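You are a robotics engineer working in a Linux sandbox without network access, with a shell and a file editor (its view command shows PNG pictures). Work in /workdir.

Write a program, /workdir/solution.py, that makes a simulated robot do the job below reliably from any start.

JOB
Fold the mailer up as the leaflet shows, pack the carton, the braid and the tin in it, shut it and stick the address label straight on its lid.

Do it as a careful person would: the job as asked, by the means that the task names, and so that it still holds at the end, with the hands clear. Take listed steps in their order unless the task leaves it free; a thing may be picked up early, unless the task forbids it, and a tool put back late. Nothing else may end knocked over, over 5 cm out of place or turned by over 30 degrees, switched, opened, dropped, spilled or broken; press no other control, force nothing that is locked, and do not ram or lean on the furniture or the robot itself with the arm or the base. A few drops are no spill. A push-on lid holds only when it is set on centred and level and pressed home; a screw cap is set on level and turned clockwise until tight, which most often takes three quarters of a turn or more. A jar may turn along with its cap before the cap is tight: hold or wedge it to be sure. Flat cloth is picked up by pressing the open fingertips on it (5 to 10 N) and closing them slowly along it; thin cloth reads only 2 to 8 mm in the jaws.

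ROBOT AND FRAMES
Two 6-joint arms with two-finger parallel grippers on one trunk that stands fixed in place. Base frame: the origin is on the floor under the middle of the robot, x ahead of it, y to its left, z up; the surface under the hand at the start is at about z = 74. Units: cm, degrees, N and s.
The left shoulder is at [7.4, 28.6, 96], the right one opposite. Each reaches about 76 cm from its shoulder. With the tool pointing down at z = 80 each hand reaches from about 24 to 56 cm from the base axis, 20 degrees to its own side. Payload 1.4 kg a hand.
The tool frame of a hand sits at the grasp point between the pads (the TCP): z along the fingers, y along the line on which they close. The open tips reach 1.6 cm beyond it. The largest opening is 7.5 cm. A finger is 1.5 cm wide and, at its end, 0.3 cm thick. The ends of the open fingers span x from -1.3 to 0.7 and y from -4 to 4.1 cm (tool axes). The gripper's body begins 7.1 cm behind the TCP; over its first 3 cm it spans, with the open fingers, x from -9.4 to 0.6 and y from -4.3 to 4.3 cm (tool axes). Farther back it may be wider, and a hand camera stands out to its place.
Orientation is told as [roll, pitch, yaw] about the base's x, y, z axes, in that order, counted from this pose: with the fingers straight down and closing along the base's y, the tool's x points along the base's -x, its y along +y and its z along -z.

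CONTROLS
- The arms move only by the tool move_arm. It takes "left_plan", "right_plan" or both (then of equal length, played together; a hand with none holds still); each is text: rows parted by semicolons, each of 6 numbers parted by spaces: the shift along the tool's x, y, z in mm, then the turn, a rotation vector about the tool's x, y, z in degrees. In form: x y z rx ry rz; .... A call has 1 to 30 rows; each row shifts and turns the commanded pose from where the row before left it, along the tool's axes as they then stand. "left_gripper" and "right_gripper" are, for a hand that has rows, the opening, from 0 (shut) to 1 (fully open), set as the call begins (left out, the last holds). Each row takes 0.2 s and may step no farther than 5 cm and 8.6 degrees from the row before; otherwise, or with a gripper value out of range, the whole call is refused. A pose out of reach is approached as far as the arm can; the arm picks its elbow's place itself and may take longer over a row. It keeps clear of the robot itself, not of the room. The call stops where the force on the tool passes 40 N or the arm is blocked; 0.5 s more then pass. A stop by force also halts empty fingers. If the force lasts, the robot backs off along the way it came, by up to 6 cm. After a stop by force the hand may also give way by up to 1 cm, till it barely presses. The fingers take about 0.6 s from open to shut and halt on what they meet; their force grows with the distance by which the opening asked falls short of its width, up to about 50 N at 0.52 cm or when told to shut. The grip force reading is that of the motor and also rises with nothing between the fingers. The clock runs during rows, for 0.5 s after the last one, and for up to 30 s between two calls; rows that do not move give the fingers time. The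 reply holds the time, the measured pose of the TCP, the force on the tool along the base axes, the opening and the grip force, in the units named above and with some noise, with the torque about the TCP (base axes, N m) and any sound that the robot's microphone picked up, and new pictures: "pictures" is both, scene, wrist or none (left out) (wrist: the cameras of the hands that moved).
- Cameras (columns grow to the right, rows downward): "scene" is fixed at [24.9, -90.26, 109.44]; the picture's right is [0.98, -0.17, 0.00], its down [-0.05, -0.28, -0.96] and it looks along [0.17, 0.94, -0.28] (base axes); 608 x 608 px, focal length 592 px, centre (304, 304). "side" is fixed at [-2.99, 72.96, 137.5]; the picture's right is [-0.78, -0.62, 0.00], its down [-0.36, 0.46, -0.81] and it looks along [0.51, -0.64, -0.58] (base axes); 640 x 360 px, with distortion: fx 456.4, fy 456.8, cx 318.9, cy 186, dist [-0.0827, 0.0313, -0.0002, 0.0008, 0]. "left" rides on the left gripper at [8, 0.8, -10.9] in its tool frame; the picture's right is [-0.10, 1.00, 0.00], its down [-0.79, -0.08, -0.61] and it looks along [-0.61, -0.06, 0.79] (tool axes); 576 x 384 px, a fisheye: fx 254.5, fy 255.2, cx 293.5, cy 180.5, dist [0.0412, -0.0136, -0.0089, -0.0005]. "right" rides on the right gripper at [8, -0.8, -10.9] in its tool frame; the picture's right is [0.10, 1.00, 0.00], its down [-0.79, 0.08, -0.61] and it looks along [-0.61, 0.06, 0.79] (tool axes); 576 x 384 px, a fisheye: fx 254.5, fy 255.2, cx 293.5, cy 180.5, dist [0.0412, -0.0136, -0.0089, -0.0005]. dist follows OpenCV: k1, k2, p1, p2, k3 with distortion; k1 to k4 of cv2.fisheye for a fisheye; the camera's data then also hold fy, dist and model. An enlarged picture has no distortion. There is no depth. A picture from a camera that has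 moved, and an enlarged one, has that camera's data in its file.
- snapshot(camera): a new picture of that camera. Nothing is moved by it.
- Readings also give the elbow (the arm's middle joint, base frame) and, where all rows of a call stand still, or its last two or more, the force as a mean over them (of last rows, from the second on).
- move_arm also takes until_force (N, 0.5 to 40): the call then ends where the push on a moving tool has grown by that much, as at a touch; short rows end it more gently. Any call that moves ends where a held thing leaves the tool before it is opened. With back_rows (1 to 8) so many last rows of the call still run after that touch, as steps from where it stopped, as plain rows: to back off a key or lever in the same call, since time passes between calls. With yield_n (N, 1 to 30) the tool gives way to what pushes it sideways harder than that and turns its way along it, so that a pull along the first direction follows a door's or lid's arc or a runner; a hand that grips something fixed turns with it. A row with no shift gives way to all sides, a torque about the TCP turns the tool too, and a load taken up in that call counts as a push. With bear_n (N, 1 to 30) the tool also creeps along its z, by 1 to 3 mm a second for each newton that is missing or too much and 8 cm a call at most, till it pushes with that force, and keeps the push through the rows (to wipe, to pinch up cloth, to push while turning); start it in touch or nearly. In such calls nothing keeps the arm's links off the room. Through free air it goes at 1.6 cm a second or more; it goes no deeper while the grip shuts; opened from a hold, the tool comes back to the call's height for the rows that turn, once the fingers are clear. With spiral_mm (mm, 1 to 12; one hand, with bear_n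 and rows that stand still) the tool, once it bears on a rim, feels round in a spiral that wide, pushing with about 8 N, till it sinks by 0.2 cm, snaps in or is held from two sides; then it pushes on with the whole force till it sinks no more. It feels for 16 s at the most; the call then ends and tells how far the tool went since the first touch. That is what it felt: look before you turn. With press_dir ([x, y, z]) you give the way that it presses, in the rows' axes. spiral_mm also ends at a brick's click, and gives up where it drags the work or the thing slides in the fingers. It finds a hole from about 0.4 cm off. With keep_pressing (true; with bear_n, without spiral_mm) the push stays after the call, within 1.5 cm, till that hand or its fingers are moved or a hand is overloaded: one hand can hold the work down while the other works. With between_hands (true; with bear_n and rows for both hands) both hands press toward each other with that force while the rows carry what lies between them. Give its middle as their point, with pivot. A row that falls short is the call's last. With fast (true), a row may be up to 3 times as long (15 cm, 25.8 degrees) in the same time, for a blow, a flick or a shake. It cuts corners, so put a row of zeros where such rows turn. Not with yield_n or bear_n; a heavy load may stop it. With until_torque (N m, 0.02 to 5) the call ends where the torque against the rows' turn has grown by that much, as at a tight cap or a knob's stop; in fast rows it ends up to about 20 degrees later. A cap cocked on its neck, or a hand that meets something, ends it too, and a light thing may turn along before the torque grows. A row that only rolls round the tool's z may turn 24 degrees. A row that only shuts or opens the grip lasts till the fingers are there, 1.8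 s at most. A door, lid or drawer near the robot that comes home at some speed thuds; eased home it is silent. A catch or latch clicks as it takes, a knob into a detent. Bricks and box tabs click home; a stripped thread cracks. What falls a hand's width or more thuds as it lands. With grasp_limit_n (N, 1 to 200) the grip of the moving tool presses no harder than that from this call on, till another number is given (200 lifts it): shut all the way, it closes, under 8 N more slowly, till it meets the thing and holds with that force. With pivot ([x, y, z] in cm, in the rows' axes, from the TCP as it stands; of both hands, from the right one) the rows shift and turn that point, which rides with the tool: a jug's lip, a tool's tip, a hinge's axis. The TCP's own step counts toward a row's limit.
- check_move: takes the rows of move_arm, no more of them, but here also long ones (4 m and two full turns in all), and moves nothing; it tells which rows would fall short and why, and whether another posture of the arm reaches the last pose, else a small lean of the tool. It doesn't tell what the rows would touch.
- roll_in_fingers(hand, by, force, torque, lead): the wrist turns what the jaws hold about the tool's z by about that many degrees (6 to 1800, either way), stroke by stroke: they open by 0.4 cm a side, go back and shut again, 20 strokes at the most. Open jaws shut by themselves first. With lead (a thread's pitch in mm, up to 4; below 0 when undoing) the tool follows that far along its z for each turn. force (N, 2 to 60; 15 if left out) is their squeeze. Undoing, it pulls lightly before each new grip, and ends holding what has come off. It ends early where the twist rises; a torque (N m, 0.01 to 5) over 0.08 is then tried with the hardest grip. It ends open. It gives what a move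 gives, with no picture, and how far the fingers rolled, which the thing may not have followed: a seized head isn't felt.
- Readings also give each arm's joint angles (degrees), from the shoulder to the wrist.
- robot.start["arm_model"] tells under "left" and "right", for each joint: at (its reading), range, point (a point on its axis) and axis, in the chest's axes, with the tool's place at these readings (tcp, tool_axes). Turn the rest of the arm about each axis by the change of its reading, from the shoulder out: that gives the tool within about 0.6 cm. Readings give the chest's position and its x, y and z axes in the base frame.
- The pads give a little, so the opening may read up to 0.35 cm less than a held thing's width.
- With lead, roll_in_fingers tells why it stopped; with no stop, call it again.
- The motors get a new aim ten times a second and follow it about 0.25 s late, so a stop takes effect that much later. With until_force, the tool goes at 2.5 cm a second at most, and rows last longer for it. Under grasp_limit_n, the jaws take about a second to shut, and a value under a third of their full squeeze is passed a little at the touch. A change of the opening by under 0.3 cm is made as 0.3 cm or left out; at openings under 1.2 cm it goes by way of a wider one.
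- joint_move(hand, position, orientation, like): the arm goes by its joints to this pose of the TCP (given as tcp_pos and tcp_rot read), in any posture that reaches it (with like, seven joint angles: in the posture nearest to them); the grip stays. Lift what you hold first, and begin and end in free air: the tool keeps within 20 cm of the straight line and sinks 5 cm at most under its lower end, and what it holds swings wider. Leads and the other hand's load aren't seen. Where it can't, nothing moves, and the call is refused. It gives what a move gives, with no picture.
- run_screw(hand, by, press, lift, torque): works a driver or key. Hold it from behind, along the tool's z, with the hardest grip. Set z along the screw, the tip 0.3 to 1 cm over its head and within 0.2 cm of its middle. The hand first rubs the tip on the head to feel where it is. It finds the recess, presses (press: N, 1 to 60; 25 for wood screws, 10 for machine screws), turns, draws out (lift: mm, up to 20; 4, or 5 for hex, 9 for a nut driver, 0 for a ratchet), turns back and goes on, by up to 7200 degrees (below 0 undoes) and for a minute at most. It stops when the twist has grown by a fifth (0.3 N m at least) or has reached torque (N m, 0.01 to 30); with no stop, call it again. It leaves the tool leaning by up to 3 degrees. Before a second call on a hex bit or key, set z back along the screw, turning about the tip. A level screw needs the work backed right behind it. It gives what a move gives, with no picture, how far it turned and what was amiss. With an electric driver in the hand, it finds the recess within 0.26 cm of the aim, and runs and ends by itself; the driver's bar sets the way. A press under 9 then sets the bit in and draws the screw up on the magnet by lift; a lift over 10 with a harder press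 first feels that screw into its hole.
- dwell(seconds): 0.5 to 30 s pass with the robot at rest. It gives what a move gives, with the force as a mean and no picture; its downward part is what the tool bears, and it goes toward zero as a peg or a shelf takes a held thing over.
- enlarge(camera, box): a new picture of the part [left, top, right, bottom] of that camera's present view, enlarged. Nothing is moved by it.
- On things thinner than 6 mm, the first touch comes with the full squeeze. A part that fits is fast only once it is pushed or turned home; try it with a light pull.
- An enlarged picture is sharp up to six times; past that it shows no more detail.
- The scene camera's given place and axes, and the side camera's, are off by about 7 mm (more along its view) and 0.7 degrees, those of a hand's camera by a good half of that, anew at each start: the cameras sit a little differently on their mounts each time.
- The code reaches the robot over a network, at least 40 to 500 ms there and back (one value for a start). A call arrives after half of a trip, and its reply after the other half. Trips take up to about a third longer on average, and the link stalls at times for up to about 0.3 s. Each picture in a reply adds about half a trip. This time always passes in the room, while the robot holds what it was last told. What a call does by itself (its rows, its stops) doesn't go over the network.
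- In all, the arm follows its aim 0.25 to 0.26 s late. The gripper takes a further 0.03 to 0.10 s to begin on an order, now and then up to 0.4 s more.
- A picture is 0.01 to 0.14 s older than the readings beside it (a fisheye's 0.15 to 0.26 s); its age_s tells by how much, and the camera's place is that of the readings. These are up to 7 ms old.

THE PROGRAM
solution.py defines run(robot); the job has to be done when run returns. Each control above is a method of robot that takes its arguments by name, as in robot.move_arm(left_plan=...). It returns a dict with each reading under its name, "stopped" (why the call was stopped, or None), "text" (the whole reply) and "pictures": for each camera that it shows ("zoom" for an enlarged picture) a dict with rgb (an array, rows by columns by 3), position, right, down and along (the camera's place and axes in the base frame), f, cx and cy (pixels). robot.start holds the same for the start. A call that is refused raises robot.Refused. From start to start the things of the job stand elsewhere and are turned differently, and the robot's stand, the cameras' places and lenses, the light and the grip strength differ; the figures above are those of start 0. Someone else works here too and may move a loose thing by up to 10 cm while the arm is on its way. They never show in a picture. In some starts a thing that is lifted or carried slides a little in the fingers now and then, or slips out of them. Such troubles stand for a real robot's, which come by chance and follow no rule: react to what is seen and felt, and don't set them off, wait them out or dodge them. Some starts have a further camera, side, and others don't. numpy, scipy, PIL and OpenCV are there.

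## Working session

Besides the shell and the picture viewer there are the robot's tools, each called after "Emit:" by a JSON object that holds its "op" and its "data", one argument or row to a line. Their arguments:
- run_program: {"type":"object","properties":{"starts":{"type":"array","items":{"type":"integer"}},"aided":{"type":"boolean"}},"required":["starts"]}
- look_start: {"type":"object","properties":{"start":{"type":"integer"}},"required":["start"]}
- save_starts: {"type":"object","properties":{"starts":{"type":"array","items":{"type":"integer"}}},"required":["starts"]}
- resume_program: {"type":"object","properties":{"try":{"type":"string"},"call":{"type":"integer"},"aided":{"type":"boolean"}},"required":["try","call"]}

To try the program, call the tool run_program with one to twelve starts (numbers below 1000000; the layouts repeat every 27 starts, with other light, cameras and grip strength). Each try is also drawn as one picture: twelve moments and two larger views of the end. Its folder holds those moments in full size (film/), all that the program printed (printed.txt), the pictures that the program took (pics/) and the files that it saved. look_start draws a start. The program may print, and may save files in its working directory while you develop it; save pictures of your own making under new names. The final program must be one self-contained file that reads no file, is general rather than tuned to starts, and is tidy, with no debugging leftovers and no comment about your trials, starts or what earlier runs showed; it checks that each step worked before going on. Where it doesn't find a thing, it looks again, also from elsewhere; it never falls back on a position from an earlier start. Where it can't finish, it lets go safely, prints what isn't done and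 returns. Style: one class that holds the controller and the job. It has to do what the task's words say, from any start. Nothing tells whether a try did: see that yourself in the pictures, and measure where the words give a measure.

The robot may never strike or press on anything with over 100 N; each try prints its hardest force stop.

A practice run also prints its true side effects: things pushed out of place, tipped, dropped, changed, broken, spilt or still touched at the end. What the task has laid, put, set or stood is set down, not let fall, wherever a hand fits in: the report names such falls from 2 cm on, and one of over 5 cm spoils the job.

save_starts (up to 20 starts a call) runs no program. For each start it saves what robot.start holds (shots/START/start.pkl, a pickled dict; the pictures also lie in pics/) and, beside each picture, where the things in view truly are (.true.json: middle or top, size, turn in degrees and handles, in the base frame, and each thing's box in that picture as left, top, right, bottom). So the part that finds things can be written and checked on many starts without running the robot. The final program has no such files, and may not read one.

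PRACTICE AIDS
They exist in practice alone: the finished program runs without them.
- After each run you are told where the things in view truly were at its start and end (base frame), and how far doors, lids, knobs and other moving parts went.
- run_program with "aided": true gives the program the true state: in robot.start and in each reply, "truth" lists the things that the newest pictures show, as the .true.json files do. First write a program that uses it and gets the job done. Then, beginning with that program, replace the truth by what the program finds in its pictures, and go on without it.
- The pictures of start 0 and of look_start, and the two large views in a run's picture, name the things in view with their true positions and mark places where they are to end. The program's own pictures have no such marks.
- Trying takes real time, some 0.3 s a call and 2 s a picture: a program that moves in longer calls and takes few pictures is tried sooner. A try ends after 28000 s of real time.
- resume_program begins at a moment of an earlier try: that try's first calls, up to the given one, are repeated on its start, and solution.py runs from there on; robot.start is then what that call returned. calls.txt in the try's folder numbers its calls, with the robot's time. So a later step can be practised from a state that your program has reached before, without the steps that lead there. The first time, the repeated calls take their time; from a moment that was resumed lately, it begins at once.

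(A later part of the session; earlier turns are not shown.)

```bash
cd /workdir && wc -l src/* && cat src/0_head* src/1_core*
```

```text
  521 src/0_head.py
  389 src/1_core.py
  108 src/2_drag.py
  261 src/3_fold.py
  145 src/4_pack.py
  111 src/5_lid.py
  124 src/6_label.py
   47 src/7_job.py
    4 src/9_tail.py
 1710 total
"""Folds a roll-end mailer, packs three things in it, shuts it and labels it.

Units are cm, degrees and N. Most poses are given in the mailer's frame: u to the right along
its length, v toward the lid, z up from the table.
"""
import re

import cv2
import numpy as np
from scipy import ndimage
from scipy.optimize import least_squares
from scipy.spatial.transform import Rotation

HANDS = ('left', 'right')
SIDE = {'left': -1, 'right': 1}
OTHER = {'left': 'right', 'right': 'left'}
U, V, Z = np.eye(3)
TABLE = 74.0
CARD = 0.3

# The arms: the joints that move, their stiffness (N m/rad), and what is expected of their
# errors (six joint offsets, the camera mount's shift and turn, the sag of four joints).
JOINTS = [0, 1, 3, 4, 5, 6]
STIFFNESS = np.array([200, 250, 200, 18, 14, 12.])
USUAL_ERRORS = np.r_[np.zeros(12), .05, .18, .38, .45]
ERROR_SPREAD = np.r_[[1.3] * 6, [.35] * 6, .02, .04, .1, .1]
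OPENING = 7.5
TIP = 1.6
# Balls (tool x, y, z and radius) that stand for the hand behind its fingers, and the robot's own beam.
HAND_BALLS = np.array([(8.5, 0, -12, 2.4), (-4.4, 0, -12, 3), (-4.4, 0, -17, 3.2)]
                      + [(x, y, -7.5, 1.6) for x in (-8.4, -.3) for y in (-3.2, 3.2)])
BEAM = np.array([0, 0, 85.75]), np.array([15.5, 60, 3.75])
# Edges of an open finger as its camera sees them: two ends, the way out, points along it.
FINGER_EDGES = [((-1.01, 3.75, 1), (-3.2, 3.75, -2.2), (0, -1, 0), 10),
                ((.7, 4, 1.2), (.7, 4.375, -.9), (0, 1, 0), 7),
                ((.7, 4.648, -1.8), (.7, 5.77, -4.5), (0, 1, 0), 7),
                ((.7, 3.85, 1.33), (.7, 3.95, 1.33), (0, 0, 1), 3)]

# The mailer's creases and its height when folded.
WALL, EAR, OUTER, LID, WING, TUCK = 5.15, 9.0, 9.33, 12.41, 8.19, 22.33
HEIGHT = 7.46

# The label's size, how far from its end it is pinched, and the height at which the feeder holds it out.
LABEL = np.array([6, 8.5])
LABEL_GRIP = 1.3
LABEL_AT = 2.6
FEEDER = 7.5

# The goods: the coloured part's width, its length on top and the length that shows at its foot;
# mixes of red, green and blue that are high on it, and how high at least.
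GOODS = {'carton': (np.array([4.8, 7.5, 7.5]), [(-1, 2, -1)], .085),
         'braid': (np.array([4.8, 6.2, 4.2]), [(1, 0, -1), (0, 2, -2)], .1),
         'tin': (np.array([5.1, 5.1, 5.1]), [(1, -2, 1)], .12)}
LENGTH = {'carton': 7.5, 'braid': 8.5, 'tin': 5.1}
THICK = 1.6
TRAY = .4


def cutting_pattern():
    """Each panel's parent, a point on its crease, the crease's axis and its outline when flat."""
    def whole(half):
        return half + [(-u, v) for u, v in half[::-1]]

    ear = [(9, 5.45), (13.4, 5.45), (13.65, 5.7), (13.65, 10.7), (11, 12.15), (9, 12.2)]
    panels = {
        'base': (None, (0, 0), U, whole([(9.33, -5.15), (9.33, 5.15)])),
        'front': ('base', (0, -WALL), -U, whole([(9, -5.15), (9, -12.4), (1.1, -12.4), (.95, -11.85),
                                                 (.4, -11.42)])),
        'back': ('base', (0, WALL), U, whole([(9, 5.15), (9, 12.41)])),
        'lid': ('back', (0, LID), U, whole([(8.19, 12.41), (8.19, 22.33)])),
        'tuck': ('lid', (0, TUCK), U, whole([(7.7, 22.33), (7.7, 27), (7.45, 28), (6.7, 28.75), (5.7, 29)]))}
    for hand, g in SIDE.items():
        for name, parent, crease, outline in (
                ('front ear', 'front', EAR, [(u, -v) for u, v in ear]),
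                ('back ear', 'back', EAR, ear),
                ('outer', 'base', OUTER, [(9.33, -5.3), (16.64, -5.3), (16.64, 5.3), (9.33, 5.3)]),
                ('top', f'{hand} outer', 16.64, [(16.64, -4.9), (17.3, -4.9), (17.3, 4.9), (16.64, 4.9)]),
                ('inner', f'{hand} top', 17.3, [(17.3, -4.9), (24.3, -4.65), (24.3, -.9), (24.6, -.8),
                                                (24.6, .8), (24.3, .9), (24.3, 4.65), (17.3, 4.9)]),
                ('wing', 'lid', WING, [(8.19, 12.6), (9.6, 12.85), (11, 13.5), (12.7, 14.9), (14.45, 16.8),
                                       (14.45, 19.5), (8.19, 21.5)])):
            panels[f'{hand} {name}'] = (parent, (g * crease, 0), -g * V, [(g * u, v) for u, v in outline])
    return panels


PANELS = cutting_pattern()


# ---------------------------------------------------------------- geometry

def unit(a):
    a = np.asarray(a, float)
    return a / np.linalg.norm(a, axis=-1, keepdims=True)


def spin(vector):
    """The rotation matrix of a rotation vector in degrees."""
    return cv2.Rodrigues(np.radians(np.asarray(vector, float)))[0]


def spin_of(matrix):
    return Rotation.from_matrix(matrix).as_rotvec(degrees=True)


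def cos(angle):
    return np.cos(np.radians(angle))


def sin(angle):
    return np.sin(np.radians(angle))


def frame_of(place):
    """Origin and axes of a frame that lies on the table at (x, y, yaw)."""
    return np.array([place[0], place[1], TABLE]), spin(Z * place[2])


def pose(point, axes, part=(0, 0, TIP), push=(0, 0, 0)):
    """The TCP's place, axes and wrench that put a part of the tool at a point, pushing there."""
    arm = axes @ np.asarray(part, float)
    return np.asarray(point, float) - arm, axes, np.r_[push, np.cross(arm, push)]


def across(hand, tilt=0, pitch=0):
    """Tool axes with the jaws closing along u, the wrist leaning to its own side and to the robot."""
    return spin(V * SIDE[hand] * tilt) @ spin(U * pitch) @ np.array([[0, -1, 0], [-1, 0, 0], [0, 0, -1.]])


def along(hand, tilt=0, pitch=0):
    """The same with the jaws closing along v and the camera on the hand's own side."""
    g = SIDE[hand]
    return spin(U * pitch) @ spin(V * g * tilt) @ np.diag([g, -g, -1.])


def edgewise(turn, tilt, side):
    """Tool axes with one jaw over the other, pointing along v but turned aside and tilted down."""
    return spin(-U * tilt) @ spin(Z * turn) @ np.array([side * U, -side * Z, V]).T


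def tip_for(pitch):
    """The corner of the shut fingertips that is lowest when the hand is pitched back."""
    return np.array([.7 * np.clip(pitch / 5, 0, 1), 0, TIP])


def arc(crease, out, upright, gap, corner=0):
    """Gives poses in which the outer finger's pad works on a flap, at an angle and a radius from its crease.

    The flap lies along `out`; `upright` are the tool's axes with the jaws closing that way.
    """
    crease, out = np.asarray(crease, float), np.asarray(out, float)

    def at(angle, radius, tilt, inward=0, onward=0, down=0, up=0, gap=gap):
        ray, ahead = out * cos(angle) + Z * sin(angle), Z * cos(angle) - out * sin(angle)
        return pose(crease + radius * ray + up * Z, spin(np.cross(Z, out) * tilt) @ upright,
                    (corner, np.sign(upright[:, 1] @ out) * gap / 2, TIP), onward * ahead - inward * ray - down * Z)
    return at


def lifted(target, shift):
    return target[0] + shift, target[1], np.zeros(6)


def panel_frames(angles):
    """Rotation and shift of every panel from where it lies flat, given the creases' angles."""
    frames = {None: (np.eye(3), Z * CARD / 2)}
    for name, (parent, crease, axis, _) in PANELS.items():
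        fold, crease = spin(axis * angles.get(name, 0)), np.r_[crease, 0]
        turn, shift = frames[parent]
        frames[name] = turn @ fold, shift + turn @ (crease - fold @ crease)
    return frames


def rim(outline, step=.5):
    """Points round an outline, each with a second one ahead of it and a third outside it."""
    corners = np.c_[outline, np.zeros(len(outline))]
    sense = np.sign(np.cross(corners, np.roll(corners, -1, 0))[:, 2].sum())
    points = []
    for a, b in zip(corners, np.roll(corners, -1, 0)):
        count, ahead = max(1, int(np.linalg.norm(b - a) / step)), unit(b - a) * .05
        for p in a + np.outer((np.arange(count) + .5) / count, b - a):
            points.append((p, p + ahead, p + sense * np.cross(ahead, Z)))
    return np.array(points)


RIMS = {name: rim(panel[3]) for name, panel in PANELS.items()}
BLANK = np.concatenate(list(RIMS.values()))[::4, 0, :2] @ [1, 1j]


def mailer_rims(place, angles):
    origin, axes = frame_of(place)
    frames = panel_frames(angles)
    return {name: (points @ frames[name][0].T + frames[name][1]) @ axes.T + origin
            for name, points in RIMS.items()}


# ---------------------------------------------------------------- pictures

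def project(view, points):
    x, y, z = np.moveaxis((points - view['position']) @ view['axes'].T, -1, 0)
    if view.get('model') == 'fisheye':
        radius = np.hypot(x, y) + 1e-9
        angle = np.arctan2(radius, z)
        scale = angle * np.polyval(np.r_[view['dist'][::-1], 1], np.minimum(angle, 1.4) ** 2) / radius
    else:
        scale = 1 / np.maximum(z, 1e-3)
    return np.stack([x * scale * view['f'] + view['cx'], y * scale * view.get('fy', view['f']) + view['cy']], -1)


def sample(image, pixels, outside=np.nan):
    flat = np.clip(pixels, -9, 9999).astype(np.float32).reshape(pixels.shape[0], -1, 2)
    values = cv2.remap(image, flat[..., 0], flat[..., 1], cv2.INTER_LINEAR, borderValue=[outside] * 3)
    return values.reshape(pixels.shape[:-1] + image.shape[2:])


def make_view(picture):
    """A picture with its camera's axes as a matrix, its brightness and its likeness to brown card."""
    rgb = cv2.GaussianBlur(picture['rgb'].astype(np.float32), (0, 0), .7)
    return dict(picture, rgb=rgb, position=np.array(picture['position'], float),
                axes=np.array([picture[k] for k in ('right', 'down', 'along')], float),
                light=rgb.mean(-1), brown=(rgb[..., 0] - rgb[..., 2]) / (rgb.sum(-1) + 60))


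def nudged(view, change):
    """The view with its camera shifted and turned."""
    return dict(view, position=view['position'] + change[:3], axes=view['axes'] @ spin(change[3:6]).T)


def cover(view, rims):
    """The pixels that the panels cover."""
    mask = np.zeros(view['light'].shape, np.uint8)
    for points in rims.values():
        outline = np.round(np.clip(project(view, points[:, 0]), -2000, 2000) * 8).astype(np.int32)
        cv2.fillPoly(mask, [outline], 1, cv2.LINE_8, 3)
    return mask.astype(np.float32)


def edge_pixels(view, points):
    """Where rim points fall in a picture, and the way out of the rim there."""
    pixel, ahead, out = np.moveaxis(project(view, points), 1, 0)
    normal = unit(ahead - pixel + 1e-9)[:, ::-1] * [1, -1]
    return pixel, normal * np.sign(((out - pixel) * normal).sum(1))[:, None]


def against_table(view, rims):
    """Tells for all rim points whether they show against the background rather than against card."""
    pixel, normal = edge_pixels(view, np.concatenate(list(rims.values())))
    beyond = pixel[:, None] + np.array([2.5, 4, 6])[:, None] * normal[:, None]
    return sample(cover(view, rims), beyond, 1).max(1) < .3


def find_edges(view, field, points, reach, least):
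    """Looks across each rim point for the steepest drop of a field, where nothing dark hides it."""
    pixel, normal = edge_pixels(view, points)
    steps = np.arange(-reach - 4, reach + 4.01, .5)
    line = pixel[:, None] + steps[:, None] * normal[:, None]
    values, light = sample(field, line), sample(view['light'], line)
    drop = np.nan_to_num(ndimage.correlate1d(values, np.r_[np.ones(4), 0, -np.ones(4)] / 4, axis=1))
    drop[:, 8:-8] *= light[:, 16:] > .5 * light[:, :-16]
    best = 8 + np.argmax((drop * (1 - .3 * (steps / (reach + 1)) ** 2))[:, 8:-8], 1)
    a, b, c = (drop[np.arange(len(best)), best + k] for k in (-1, 0, 1))
    distance = steps[best] + .5 * np.clip(.5 * (a - c) / (a - 2 * b + c - 1e-9), -1, 1)
    return pixel + distance[:, None] * normal, normal, b > least


def fit_edges(model, fields, spread, reaches, least, wanted=None):
    """Fits the numbers x so that the rims of model(x), a list of (view, rim points), lie on edges.

    Returns x, how well it is known (its information matrix) and which rim points met an edge.
    """
    spread = np.asarray(spread, float)
    x = np.zeros(len(spread))
    for reach in reaches:
        found = [find_edges(view, field, points, reach, least) for (view, points), field in zip(model(x), fields)]
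        pixel, normal, seen = (np.concatenate(part) for part in zip(*found))
        if wanted:
            seen &= wanted(x)

        def misfit(x):
            now = np.concatenate([project(view, points[:, 0]) for view, points in model(x)])
            return ((now - pixel) * normal).sum(1)[seen]

        scatter = max(.5, reach / 5)
        slope = np.array([(misfit(x + e) - misfit(x)) * 1e3 for e in np.eye(len(x)) / 1e3]).T
        for _ in range(4):
            off = misfit(x)
            weighted = slope.T / (scatter ** 2 + off ** 2)
            known = weighted @ slope + np.diag(spread ** -2)
            x = x - np.linalg.solve(known, weighted @ off + x / spread ** 2)
    seen[seen] = np.abs(misfit(x)) < 1.3
    return x, known, seen


def camera_from_blank(view, place, reaches=(30, 30, 20, 12, 8, 4, 3)):
    """Corrects a view's camera so that it shows the flat blank at the given place."""
    rims = mailer_rims(place, {})
    points = np.concatenate(list(rims.values())) + Z * CARD / 2
    change, known, seen = fit_edges(lambda x: [(nudged(view, x), points)], [view['brown']], [1] * 3 + [3.5] * 3,
                                    reaches, .05, lambda x: against_table(nudged(view, x), rims))
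    view = nudged(view, change)
    return view, known, seen.sum(), seen.sum() / max(1, (against_table(view, rims) & clear(view, points)).sum())


def clear(view, points):
    """Which rim points lie in the picture, away from the dark hands and other dark things."""
    light = sample(cv2.erode(view['light'], np.ones((7, 7))), project(view, points[:, :1]), 0)[:, 0]
    return light > .4 * np.percentile(view['light'], 85)


def top_view(view, field, origin, shape, step, height=0):
    """A field as seen from straight above; rows go along the base's x, columns along its y."""
    x, y = np.indices(shape) * step
    return sample(field, project(view, np.stack([x + origin[0], y + origin[1], 0 * x + TABLE + height], -1)))


def blank_seen_at(view):
    """The place (x, y, yaw) at which the flat blank best matches one picture."""
    origin, shape = (-10, -70), (110, 141)
    brown, light = (top_view(view, view[k], origin, shape, 1) for k in ('brown', 'light'))
    bright = light > .4 * np.percentile(view['light'], 85)
    middle = brown[25:75, 35:105][bright[25:75, 35:105]]
    grey, card = np.percentile(middle, [15, 90])
    evidence = np.where(bright, np.clip((brown - grey) / (card - grey) * 2 - 1, -1, 1), 0).astype(np.float32)
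    best = -np.inf, None
    for yaw in range(-180, 180, 3):
        shadow = np.zeros((69, 69), np.uint8)
        for panel in PANELS.values():
            outline = np.array(panel[3]) @ spin(Z * yaw)[:2, :2].T + 34
            cv2.fillPoly(shadow, [np.round(outline[:, ::-1] * 8).astype(np.int32)], 1, cv2.LINE_8, 3)
< truncated lines 340-664 >
...and]['points'][0] - origin) @ frame - point))
        tilt = self.least_pitch(hand, lambda tilt: [pose(point, spin(lean * tilt) @ axes)], [*range(0, 61, 5), -10, -20], place)
        return pose(point, spin(lean * tilt) @ axes)

    def aside(self, hand, u=14, v=-3, z=16, place=None):
        """A pose beside the box from which the hand's camera sees it."""
        return self.hover(hand, (SIDE[hand] * u, v, z), across(hand, 0, 12), place)

    def command_for(self, hand, target, joints):
        """The pose to ask for so that the soft arm gets to the target and pushes as it says."""
        tcp, tool, wrench = target
        joints, miss = self.inverse(hand, tcp, tool, joints)
        if miss > .5:
            raise Trouble(f'a pose is out of the {hand} hand\'s reach')
        _, _, axes, points = self.forward(hand, joints)
        push = (np.cross(axes, tcp - points) @ wrench[:3] + axes @ wrench[3:]) / 100
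        sag = self.deflection(self.errors[hand], self.weight_on(hand, joints) - push)
        return self.forward(hand, joints - sag + np.degrees(push / STIFFNESS))[:2], joints

    def drive(self, ways, grip=None, step=3.0, hold=0, **options):
        """Moves the hands through poses of the base frame, in rows no longer than step."""
        rows = {hand: [] for hand in ways}
        last = {hand: self.aim[hand] for hand in ways}
        for k in range(max(map(len, ways.values()))):
            goal = {hand: way[min(k, len(way) - 1)] for hand, way in ways.items()}
            change = {hand: (goal[hand][0] - a[0], spin_of(a[1].T @ goal[hand][1]), goal[hand][2] - a[2])
                      for hand, a in last.items()}
            count = max(int(np.ceil(max(np.linalg.norm(shift) / step, np.linalg.norm(turn) / min(7.5, 4 * step),
                                        np.linalg.norm(push[:3]) / 3, .5) - 1e-6))
                        for shift, turn, push in change.values())
            for hand, (shift, turn, push) in change.items():
                a = last[hand]
                rows[hand] += [(a[0] + shift * t, a[1] @ spin(turn * t), a[2] + push * t)
                               for t in np.arange(1, count + 1) / count]
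            last = goal
        for hand in ways:
            rows[hand] += rows[hand][-1:] * hold
        grips = {f'{hand}_gripper': gap / OPENING for hand, gap in (grip or {}).items()}
        while any(rows.values()):
            plans = {hand: self.plan(hand, way[:30]) for hand, way in rows.items()}
            self.listen(self.robot.move_arm(**{f'{hand}_plan': plan[0] for hand, plan in plans.items()}, **grips, **options))
            for hand, plan in plans.items():
                self.command[hand], self.aim[hand] = plan[1], rows[hand][:30][-1]
            stop, done = self.reply['stopped'] or 'out of reach' * ('short' in self.reply['text']), 30
            if stop:
                count = max(map(len, rows.values()))
                rows = {hand: rows.get(hand, [self.aim[hand]] * count) for hand in HANDS}
                for hand in HANDS if self.reply['stopped'] else ways:
                    self.command[hand], self.aim[hand] = self.reading(hand), self.where(hand)
                    self.doubts[hand] = [.25, .33, .5, 1]
                if 'left the tool' not in stop:
                    raise Blocked(f'a move was cut short: {stop}')
                if self.carrying:
                    raise Trouble(f'the {self.carrying} slipped out of the fingers')
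                done = min(int(re.search(r'\d+', stop)[0]), count - 3)
            rows = {hand: way[max(0, done):] for hand, way in rows.items()}
        for hand in ways:
            if self.doubts[hand] and self.in_free_air(hand):
                self.settle(hand, self.doubts[hand].pop())

    def plan(self, hand, rows):
        """The text that takes one hand through these poses, and the pose that it is then asked to keep."""
        joints, steps, (asked, axes) = self.joints(hand), [], self.command[hand]
        for row in rows:
            (tcp, tool), joints = self.command_for(hand, row, joints)
            shift, turn = (tcp - asked) @ axes, spin_of(axes.T @ tool)
            share = 1 / max(1, np.linalg.norm(shift) / 4.9, np.linalg.norm(turn) / 8.5)
            steps.append(' '.join(f'{x * share:.3f}' for x in [*shift * 10, *turn]))
            asked, axes = asked + axes @ shift * share, axes @ spin(turn * share)
        return ';'.join(steps), (asked, axes)

    def listen(self, reply):
        self.reply = reply
        self.clicks += str(reply.get('heard', '')).count('click')

    def move(self, ways, grip=None, place=None, **options):
        """Moves the hands through poses of the mailer's frame, or of the frame at another place."""
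        self.drive({hand: [self.to_base(target, place) for target in way] for hand, way in ways.items()}, grip, **options)

    def swing(self, hand, target, place=None):
        """Poses of the base frame by which the joints turn evenly to a target, the tool not sinking on the way."""
        start, goal = self.aim[hand], self.to_base(target, place)
        first, last = self.inverse(hand, *start[:2], self.joints(hand))[0], self.inverse(hand, *goal[:2])[0]
        way = []
        for share in np.linspace(0, 1, 3 + int(np.abs(last - first).max() / 15))[1:-1]:
            tcp, tool = self.forward(hand, first + (last - first) * share)[:2]
            way.append((tcp + Z * max(0, min(start[0][2], goal[0][2]) - tcp[2]), tool, np.zeros(6)))
        return way + [goal]

    def go(self, hand, *way, grip=None, **options):
        self.move({hand: way}, None if grip is None else {hand: grip}, **options)

    def press(self, hand, at, force, up=.6):
        """Feels its way down onto something and bears on it, at(height, push) being the pose; gives both."""
        push = 0
        for _ in range(10):
            self.go(hand, at(up, push), step=.5)
            felt = self.reply[f'{hand}_force'][2]
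            if push and abs(felt - force) < 4 or up < -1:
                break
            up, push = (up + (felt - 2 - 1.4 * push) / 24, (force - 2) / 1.4) if felt > 6 else (up - .3, push)
        return up, push

    def pin(self, hand, u, v, tilt=25, force=21, above=9):
        """Holds the card down on the table with one hand's shut fingertips."""
        def at(up, force=0):
            return leaning(pitch, up, force)

        def leaning(pitch, up, force=0):
            return pose((u, v, CARD + up), across(hand, tilt, pitch), tip_for(pitch), -force * Z)

        pitch = self.least_pitch(hand, lambda p: [leaning(p, 0), leaning(p, 9)], range(0, 33, 8))
        self.go(hand, at(above), at(1), grip=0)
        up, push = self.press(hand, at, force, .1)
        self.pinned = hand, np.array([u, v, CARD + up]), across(hand, tilt, pitch), tip_for(pitch), -push * Z

    def unpin(self, up=9):
        hand, point, axes, part, _ = self.pinned
        self.go(hand, pose(point + .2 * Z, axes, part), pose(point + up * Z, axes, part))
        self.pinned = None

    def work(self, hand, *way, grip=None, **options):
        """Moves one hand while the pinning hand takes up its sideways push."""
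        holder, point, axes, part, push = self.pinned
        bracing = [pose(point, axes, part, push - target[2][:3] * [.7, .7, 0]) for target in way]
        self.move({hand: way, holder: bracing}, None if grip is None else {hand: grip}, **options)

    def in_free_air(self, hand):
        tcp, _, wrench = self.aim[hand]
        return (tcp[2] > TABLE + 10 and not wrench.any() and np.linalg.norm(self.reply[f'{hand}_force']) < 9
                and (self.gap(hand) < .02 or self.reply[f'{hand}_grasp_force'] < 3))

    def settle(self, hand, share=.3):
        """Draws the remembered command toward the reading, so that no offset stays after a stop or builds up."""
        (tcp, tool), (now, now_tool) = self.command[hand], self.reading(hand)
        self.command[hand] = tcp + share * (now - tcp), tool @ spin(share * spin_of(tool.T @ now_tool))

    def gap(self, hand):
        return self.reply[f'{hand}_finger_gap']

    # ------------------------------------------------------------ cameras

    def raw_view(self, hand):
        picture, joints = self.robot.snapshot(camera=hand)['pictures'][hand], self.joints(hand)
        return dict(make_view(picture), hand=hand, tool=self.reading(hand), joints=joints,
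                    torques=self.weight_on(hand, joints), gap=self.reply[f'{hand}_finger_gap'])

    def corrected(self, view, errors=None):
        """The view with its camera where it truly was."""
        errors = self.errors[view['hand']] if errors is None else errors
        tcp, tool = self.forward(view['hand'], view['joints'] + self.deflection(errors, view['torques']))[:2]
        read, read_tool = view['tool']
        return dict(view, tool=(tcp, tool), position=tcp + tool @ ((view['position'] - read) @ read_tool + errors[6:9]),
                    axes=view['axes'] @ read_tool @ spin(errors[9:12]).T @ tool.T)

    def view(self, hand):
        return dict(self.corrected(self.raw_view(hand)), browns=self.browns[hand])

    def locate(self, views, creases=(), reaches=(12, 8, 4, 3), fixed=False):
        """Fits the mailer's place and the named creases to its outline; gives the share of it that fits."""
        def state(x):
            return self.place + x[:3], {**self.angles, **{name: self.angles.get(name, 0) + change
                                                          for name, change in zip(creases, x[3:])}}

        def model(x):
            points = np.concatenate(list(mailer_rims(*state(x)).values()))
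            return [(view, points + Z * CARD / 2) for view in views]

        def wanted(x):
            return np.concatenate([against_table(view, mailer_rims(*state(x))) for view in views])

        spread = ([.02, .02, .1] if fixed else [1, 1, 3]) + [10] * len(creases)
        x, _, seen = fit_edges(model, [view['brown'] for view in views], spread, reaches, .05, wanted)
        visible = wanted(x) & np.concatenate([clear(view, points) for view, points in model(x)])
        self.believe(*state(x))
        return (seen & visible).sum() / max(visible.sum(), 30)

    def believe(self, place, angles):
        """Takes the mailer to be at this place, without moving the hand that holds it."""
        holding = self.holding and self.to_base(self.holding[1])
        self.place, self.angles = place, angles
        self.holding = self.holding and (self.holding[0], self.to_mailer(holding))

    def find_mailer(self, views, creases=()):
        """Fits the mailer to the pictures, searching more widely if it is not about where it was left."""
        evidence, before = [card_evidence(view) for view in views], (self.place, self.angles)
        for enough in (.75, .6):
            self.locate(views, creases, (20, 12, 8, 4, 3))
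            match = agreement(views, evidence, self.place, self.angles)
            self.log('== agree %.2f' % match)
            if match > enough:
                return
            self.believe(likeliest_place(views, evidence, *before), before[1])
        raise Trouble('the mailer does not look as it should')

    def look(self, hands=HANDS, creases=()):
        """Takes pictures and finds the mailer in them."""
        views = [self.view(hand) for hand in hands]
        self.find_mailer(views, creases)
        return views

    def calibrate(self, sightings):
        """Fits the arms' errors and the blank's places to groups of pictures of the flat blank."""
        def misfit(x):
            errors = dict(zip(HANDS, x[:32].reshape(2, 16)))
            parts = [(errors[hand] - USUAL_ERRORS) / ERROR_SPREAD for hand in HANDS]
            parts += [weight @ (errors[hand][6:12] - mount) for hand, mount, weight in self.mounts]
            for group, place in zip(sightings, x[32:].reshape(-1, 3)):
                origin, axes = frame_of(place)
                for raw, position, camera, weight in group['views']:
                    view = self.corrected(raw, errors[raw['hand']])
                    parts.append(weight @ np.r_[(view['position'] - origin) @ axes - position,
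                                                spin_of((view['axes'] @ axes).T @ camera)])
            return np.concatenate(parts)

        first = np.concatenate([self.errors[hand] for hand in HANDS] + [group['place'] for group in sightings])
        fit = least_squares(misfit, first, max_nfev=6)
        newest = fit.fun[-6 * len(sightings[-1]['views']):]
        return fit.x, np.sqrt(np.mean(newest ** 2))

    def survey(self, stations):
        """Looks at the flat blank from several stations, which calibrates the arms and finds the blank."""
        for _ in range(3):
            group, views = {'views': []}, []
            for station in stations:
                self.drive({hand: [station[hand]] for hand in HANDS}, {hand: OPENING for hand in HANDS}, step=4)
                for hand in HANDS:
                    self.settle(hand)
                    raw = self.raw_view(hand)
                    mount, known, share = mount_from_fingers(raw)
                    if share > .7:
                        spread = np.linalg.inv(known) + np.diag([.06] * 3 + [.1] * 3) ** 2
                        self.mounts.append((hand, mount, np.linalg.cholesky(np.linalg.inv(spread)).T))
                    view = self.corrected(raw)
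                    place = blank_seen_at(view)
                    view, known, count, share = camera_from_blank(view, place)
                    if count < 80 or share < .75:
                        continue
                    origin, axes = frame_of(place)
                    both = np.kron(np.eye(2), axes)
                    spread = 2 * both.T @ np.linalg.inv(known) @ both + np.diag([.07] * 3 + [.12] * 3) ** 2
                    numbers = {key: raw[key] for key in ('hand', 'tool', 'joints', 'torques', 'position', 'axes')}
                    group['views'].append((numbers, (view['position'] - origin) @ axes, view['axes'] @ axes,
                                           np.linalg.cholesky(np.linalg.inv(spread)).T))
                    group['place'] = place
                    views.append(raw)
                    inside = cv2.erode(cover(view, mailer_rims(place, {})), np.ones((7, 7))) > own_hand(raw)
                    red, green, blue = table_colour(view, place)
                    self.browns[hand] = (red - blue) / (red + green + blue + 60), np.median(view['brown'][inside])
            if {view['hand'] for view in views} != set(HANDS):
                continue
            x, misfit = self.calibrate(self.sightings + [group])
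            if misfit < 2.5:
                self.errors, self.place = dict(zip(HANDS, x[:32].reshape(2, 16))), x[-3:]
                self.sightings.append(dict(group, place=self.place))
                self.aim = {hand: self.where(hand) for hand in HANDS}
                return [self.corrected(view) for view in views]
        raise Trouble('the flat mailer was not found')
```

```bash
cd /workdir && sed -n 336,521p src/0_head.py
```

```text
def mount_from_fingers(view):
    """How far a hand camera sits from its given place, from the outline of the open fingers."""
    points = []
    for a, b, out, count in FINGER_EDGES:
        for p in np.linspace(a, b, count):
            finger = np.array([p, p + .05 * unit(np.subtract(b, a)), p + .05 * np.array(out)])
            points += [finger, finger * [1, -1, 1]]
    tcp, axes = view['tool']
    view = dict(view, position=axes.T @ (view['position'] - tcp), axes=view['axes'] @ axes)
    change, known, seen = fit_edges(lambda x: [(nudged(view, x), np.array(points))], [-view['light']], [.35] * 6,
                                    (14, 10, 5, 3, 2.5), 12)
    return change, known, seen.mean()


def own_hand(view):
    """The pixels in which a hand camera sees its own gripper."""
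    tcp, axes = view['tool']
    mask = np.zeros(view['light'].shape, np.uint8)
    finger = np.array([(.7, 0, TIP), (-.6, 0, TIP), (.7, .6, 0), (-9.4, 0, -5.2), (-9.4, 1.5, -6.3), (.7, 2.3, -5.3),
                       (.7, 0, -6.3)]) + V * view['gap'] / 2
    palm = np.array([(x, y, z) for x in (.7, -9.4) for y in (-6, 0, 6) for z in (-6.3, -12)])
    for part in (finger, finger * [1, -1, 1], palm):
        cv2.fillConvexPoly(mask, cv2.convexHull(project(view, tcp + part @ axes.T).astype(np.int32)), 1)
    return cv2.dilate(mask, np.ones((13, 13))) > 0


def card_evidence(view):
    """Per pixel +1 for card, -1 for table, and 0 where a hand or something dark is seen."""
    grey, card = view['browns']
    evidence = np.clip((view['brown'] - grey) / (card - grey) * 2 - 1, -1, 1)
    return evidence * ((view['light'] > .3 * np.percentile(view['light'], 85)) & ~own_hand(view))


def likeliest(views, place, angles, name, candidates):
    """The angle of one crease that best explains where the pictures show card."""
    evidence = [card_evidence(view) for view in views]
    scores = [sum((cover(view, rims) * seen).sum() for view, seen in zip(views, evidence))
              for rims in (mailer_rims(place, {**angles, name: angle}) for angle in candidates)]
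    return candidates[int(np.argmax(scores))]


def agreement(views, evidence, place, angles):
    """How well the mailer's outline parts card from table in the pictures: 1 is a perfect match."""
    rims, band, sums = mailer_rims(place, angles), np.ones((21, 21)), np.zeros((2, 2))
    for view, seen in zip(views, evidence):
        mask = cover(view, rims)
        for total, zone in zip(sums, (mask - cv2.erode(mask, band), cv2.dilate(mask, band) - mask)):
            total += (zone * seen).sum(), (zone * np.abs(seen)).sum()
    return (sums[:, 0] / (sums[:, 1] + 50)) @ [.5, -.5]


def likeliest_place(views, evidence, place, angles):
    """The place within a hand's breadth of this one at which the mailer best covers the card that is seen."""
    def score(place):
        rims = mailer_rims(place, angles)
        return sum((cover(view, rims) * seen).sum() for view, seen in zip(views, evidence))

    rough = max((place + (3 * i - 12, 3 * j - 12, 0) for i, j in np.ndindex(9, 9)), key=score)
    return rough + climb(lambda x: score(rough + x), [1.5, 1.5, 6])


def table_colour(view, place):
    """The colour of the table round the flat blank."""
    blank = cover(view, mailer_rims(place, {}))
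    ring = cv2.dilate(blank, np.ones((25, 25))) > cv2.dilate(blank, np.ones((7, 7)))
    return np.median(view['rgb'][ring & (view['light'] > .4 * np.percentile(view['light'], 85))], 0)


def slate_things(views, place):
    """The outlines, on the table, of the slate-blue things: the tray and the label feeder."""
    origin, shape, step = np.array([17, -70]), (120, 280), .5
    blue = dark = plain = 0
    for view in views:
        rgb = np.where(own_hand(view)[..., None], np.nan, cv2.blur(view['rgb'], (3, 3)))
        colour = top_view(view, rgb, origin, shape, step, .5) / table_colour(view, place)
        light = colour.mean(-1)
        bluish = (colour[..., 2] > 1.1 * colour[..., 0]) & (light > .15) & (light < .9)
        blue, dark, plain = blue + bluish, dark + (light < .3), plain + (~bluish & (light > .45))
    mask = cv2.morphologyEx((blue > plain).astype(np.uint8), cv2.MORPH_OPEN, np.ones((3, 3)))
    mask = cv2.morphologyEx(cv2.dilate(mask, np.ones((17, 17))) & (blue + dark > plain), cv2.MORPH_OPEN, np.ones((3, 3)))
    mask = cv2.morphologyEx(mask, cv2.MORPH_CLOSE, np.ones((5, 5)))
    outlines = cv2.findContours(mask, cv2.RETR_EXTERNAL, cv2.CHAIN_APPROX_SIMPLE)[0]
    hulls = [cv2.convexHull(outline)[:, 0, ::-1] * step + origin for outline in outlines]
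    return [hull for hull in hulls if 40 < cv2.contourArea(hull.astype(np.float32)) < 700]


def rectangle(size):
    return np.array([(-1, -1), (1, -1), (1, 1), (-1, 1)]) * size[:2] / 2


def best_place(evidence, origin, step, size, yaws, border=.8):
    """The place (x, y, yaw) at which a rectangle best covers a top view's evidence, and its share of a perfect match."""
    half, best = int((np.hypot(*size[:2]) / 2 + border) / step) + 2, (-np.inf, None)
    for yaw in yaws:
        inner, outer = (cv2.fillPoly(np.zeros((2 * half + 1,) * 2, np.uint8),
                                     [np.int32(8 * (rectangle(size + more) @ spin(Z * yaw)[:2, :2].T / step + half)[:, ::-1])],
                                     1, cv2.LINE_8, 3).astype(np.float32) for more in (0, 2 * border))
        template = inner / inner.sum() - (outer - inner) / (outer - inner).sum()
        _, score, _, (column, row) = cv2.minMaxLoc(cv2.matchTemplate(np.float32(evidence), template, cv2.TM_CCORR))
        if score > best[0]:
            best = score, np.array([origin[0] + (row + half) * step, origin[1] + (column + half) * step, yaw])
    return best[1], best[0]


def fit_white(view, points_at, spread, reaches):
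    """Fits the numbers x so that points_at(x) run round something white; also gives the share of them that fits."""
    field, view = np.nan_to_num(whiteness(view)), dict(view, light=np.float32(~own_hand(view)))

    def wanted(x):
        return sample(view['light'], project(view, points_at(x)[:, :1]), 0)[:, 0] > .5

    x, _, seen = fit_edges(lambda x: [(view, points_at(x))], [field], spread, reaches, .12, wanted)
    return x, seen.sum() / max(wanted(x).sum(), len(seen) * .6)


def whiteness(view):
    return np.log(np.where(own_hand(view), np.nan, view['rgb'][..., 2] + 10)).astype(np.float32)


def find_label(view, near, height, reach=16):
    """The place of the white label, lying level at this height, and how surely it is seen."""
    def points_at(x):
        origin, axes = frame_of(place + x)
        return origin + height * Z + rim(rectangle(LABEL), .3) @ axes.T

    corner, step = np.asarray(near[:2]) - reach, .2
    top = top_view(view, whiteness(view), corner, (10 * reach, 10 * reach), step, height)
    place, contrast = best_place(np.nan_to_num(top - np.nanmedian(top)), corner, step, LABEL, range(-150, -29, 3))
    change, share = fit_white(view, points_at, [1, 1, 8], (8, 5, 3))
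    return place + change, share * (contrast > .2)


def find_held_label(view, tip, axes):
    """How far the label that hangs from a fingertip has slid out and turned, and how surely it is seen."""
    def points_at(x):
        return tip + (points @ spin(Z * x[2]).T + x[[0, 1, 3]]) @ (axes @ spin(U * x[4])).T

    points = rim(rectangle(LABEL) + (0, LABEL[1] / 2 - LABEL_GRIP), .3)
    points = points[points[:, 0, 1] > 1]
    x, share = fit_white(view, points_at, [.6, .6, 6, .3, 4], (12, 8, 5, 3))
    return x[1:3], share


def climb(score, steps):
    """The numbers near zero with the best score, found in ever smaller steps."""
    x, best = np.zeros(len(steps)), score(np.zeros(len(steps)))
    for share in (1, 1, .5, .5, .25, .25, .12):
        for step in np.r_[np.diag(steps), -np.diag(steps)] * share:
            while step.any() and (value := score(x + step)) > best:
                x, best = x + step, value
    return x


def good_evidence(view, name, card=None):
    """Per pixel +1 for the colour of one of the goods, -1 for any other, and 0 on the camera's own hand.

    `card` marks pixels that mostly show card, if that is what the thing lies on.
    """
    _, mixes, level = GOODS[name]
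    value = (view['rgb'] @ np.float32(mixes).T).min(-1) / (view['rgb'].sum(-1) + 30)
    if card is not None:
        value -= .75 * max(0, np.median(value[card]))
    return cv2.morphologyEx(np.clip(2 * value / level - 2, -1, 1), cv2.MORPH_CLOSE, np.ones((7, 7))) * ~own_hand(view)


def good_cover(view, name, place, floor, sides=True, more=0):
    """The pixels that one of the goods covers, with its sides or with its top alone."""
    size, turns, (origin, axes) = GOODS[name][0] + more, np.arange(0, 360, 20), frame_of(place)
    top = rim(np.c_[cos(turns), sin(turns)] * size[:2] / 2 if name == 'tin' else rectangle(size), .7)[:, 0]
    points = np.r_[top + THICK * Z, top * [1, size[2] / size[1], 1]] if sides else top + THICK * Z
    hull = cv2.convexHull(np.int32(np.clip(project(view, origin + floor * Z + points @ axes.T), -2000, 2000) * 8))
    return cv2.fillConvexPoly(np.zeros(view['light'].shape, np.uint8), hull, 1, cv2.LINE_8, 3) > 0


def find_good(view, evidence, name, floor=TRAY):
    """The place of one of the goods that lies at this height, and the share of it that shows its colour."""
    def score(place):
        glare = evidence[good_cover(view, name, place, floor, False)].clip(-1, 0).sum()
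        return evidence[good_cover(view, name, place, floor)].sum() - .6 * glare

    origin, step, turn = np.array([14, -72]), .4, 0 if name == 'tin' else 5
    top = np.nan_to_num(top_view(view, evidence, origin, (160, 260), step, floor + THICK * .7), nan=-1)
    rough = best_place(top, origin, step, GOODS[name][0], range(-180, 0, 10) if turn else [0])[0]
    place = max((first + climb(lambda x: score(first + x), [.4, .4, turn]) for first in (rough, rough + 18 * turn * Z)), key=score)
    inner, outer = (good_cover(view, name, place, floor, True, more) for more in (0, 1.5))
    return place, (evidence[inner].clip(0).sum() - evidence[outer & ~inner].clip(0).sum()) / max(inner.sum(), 50)
```

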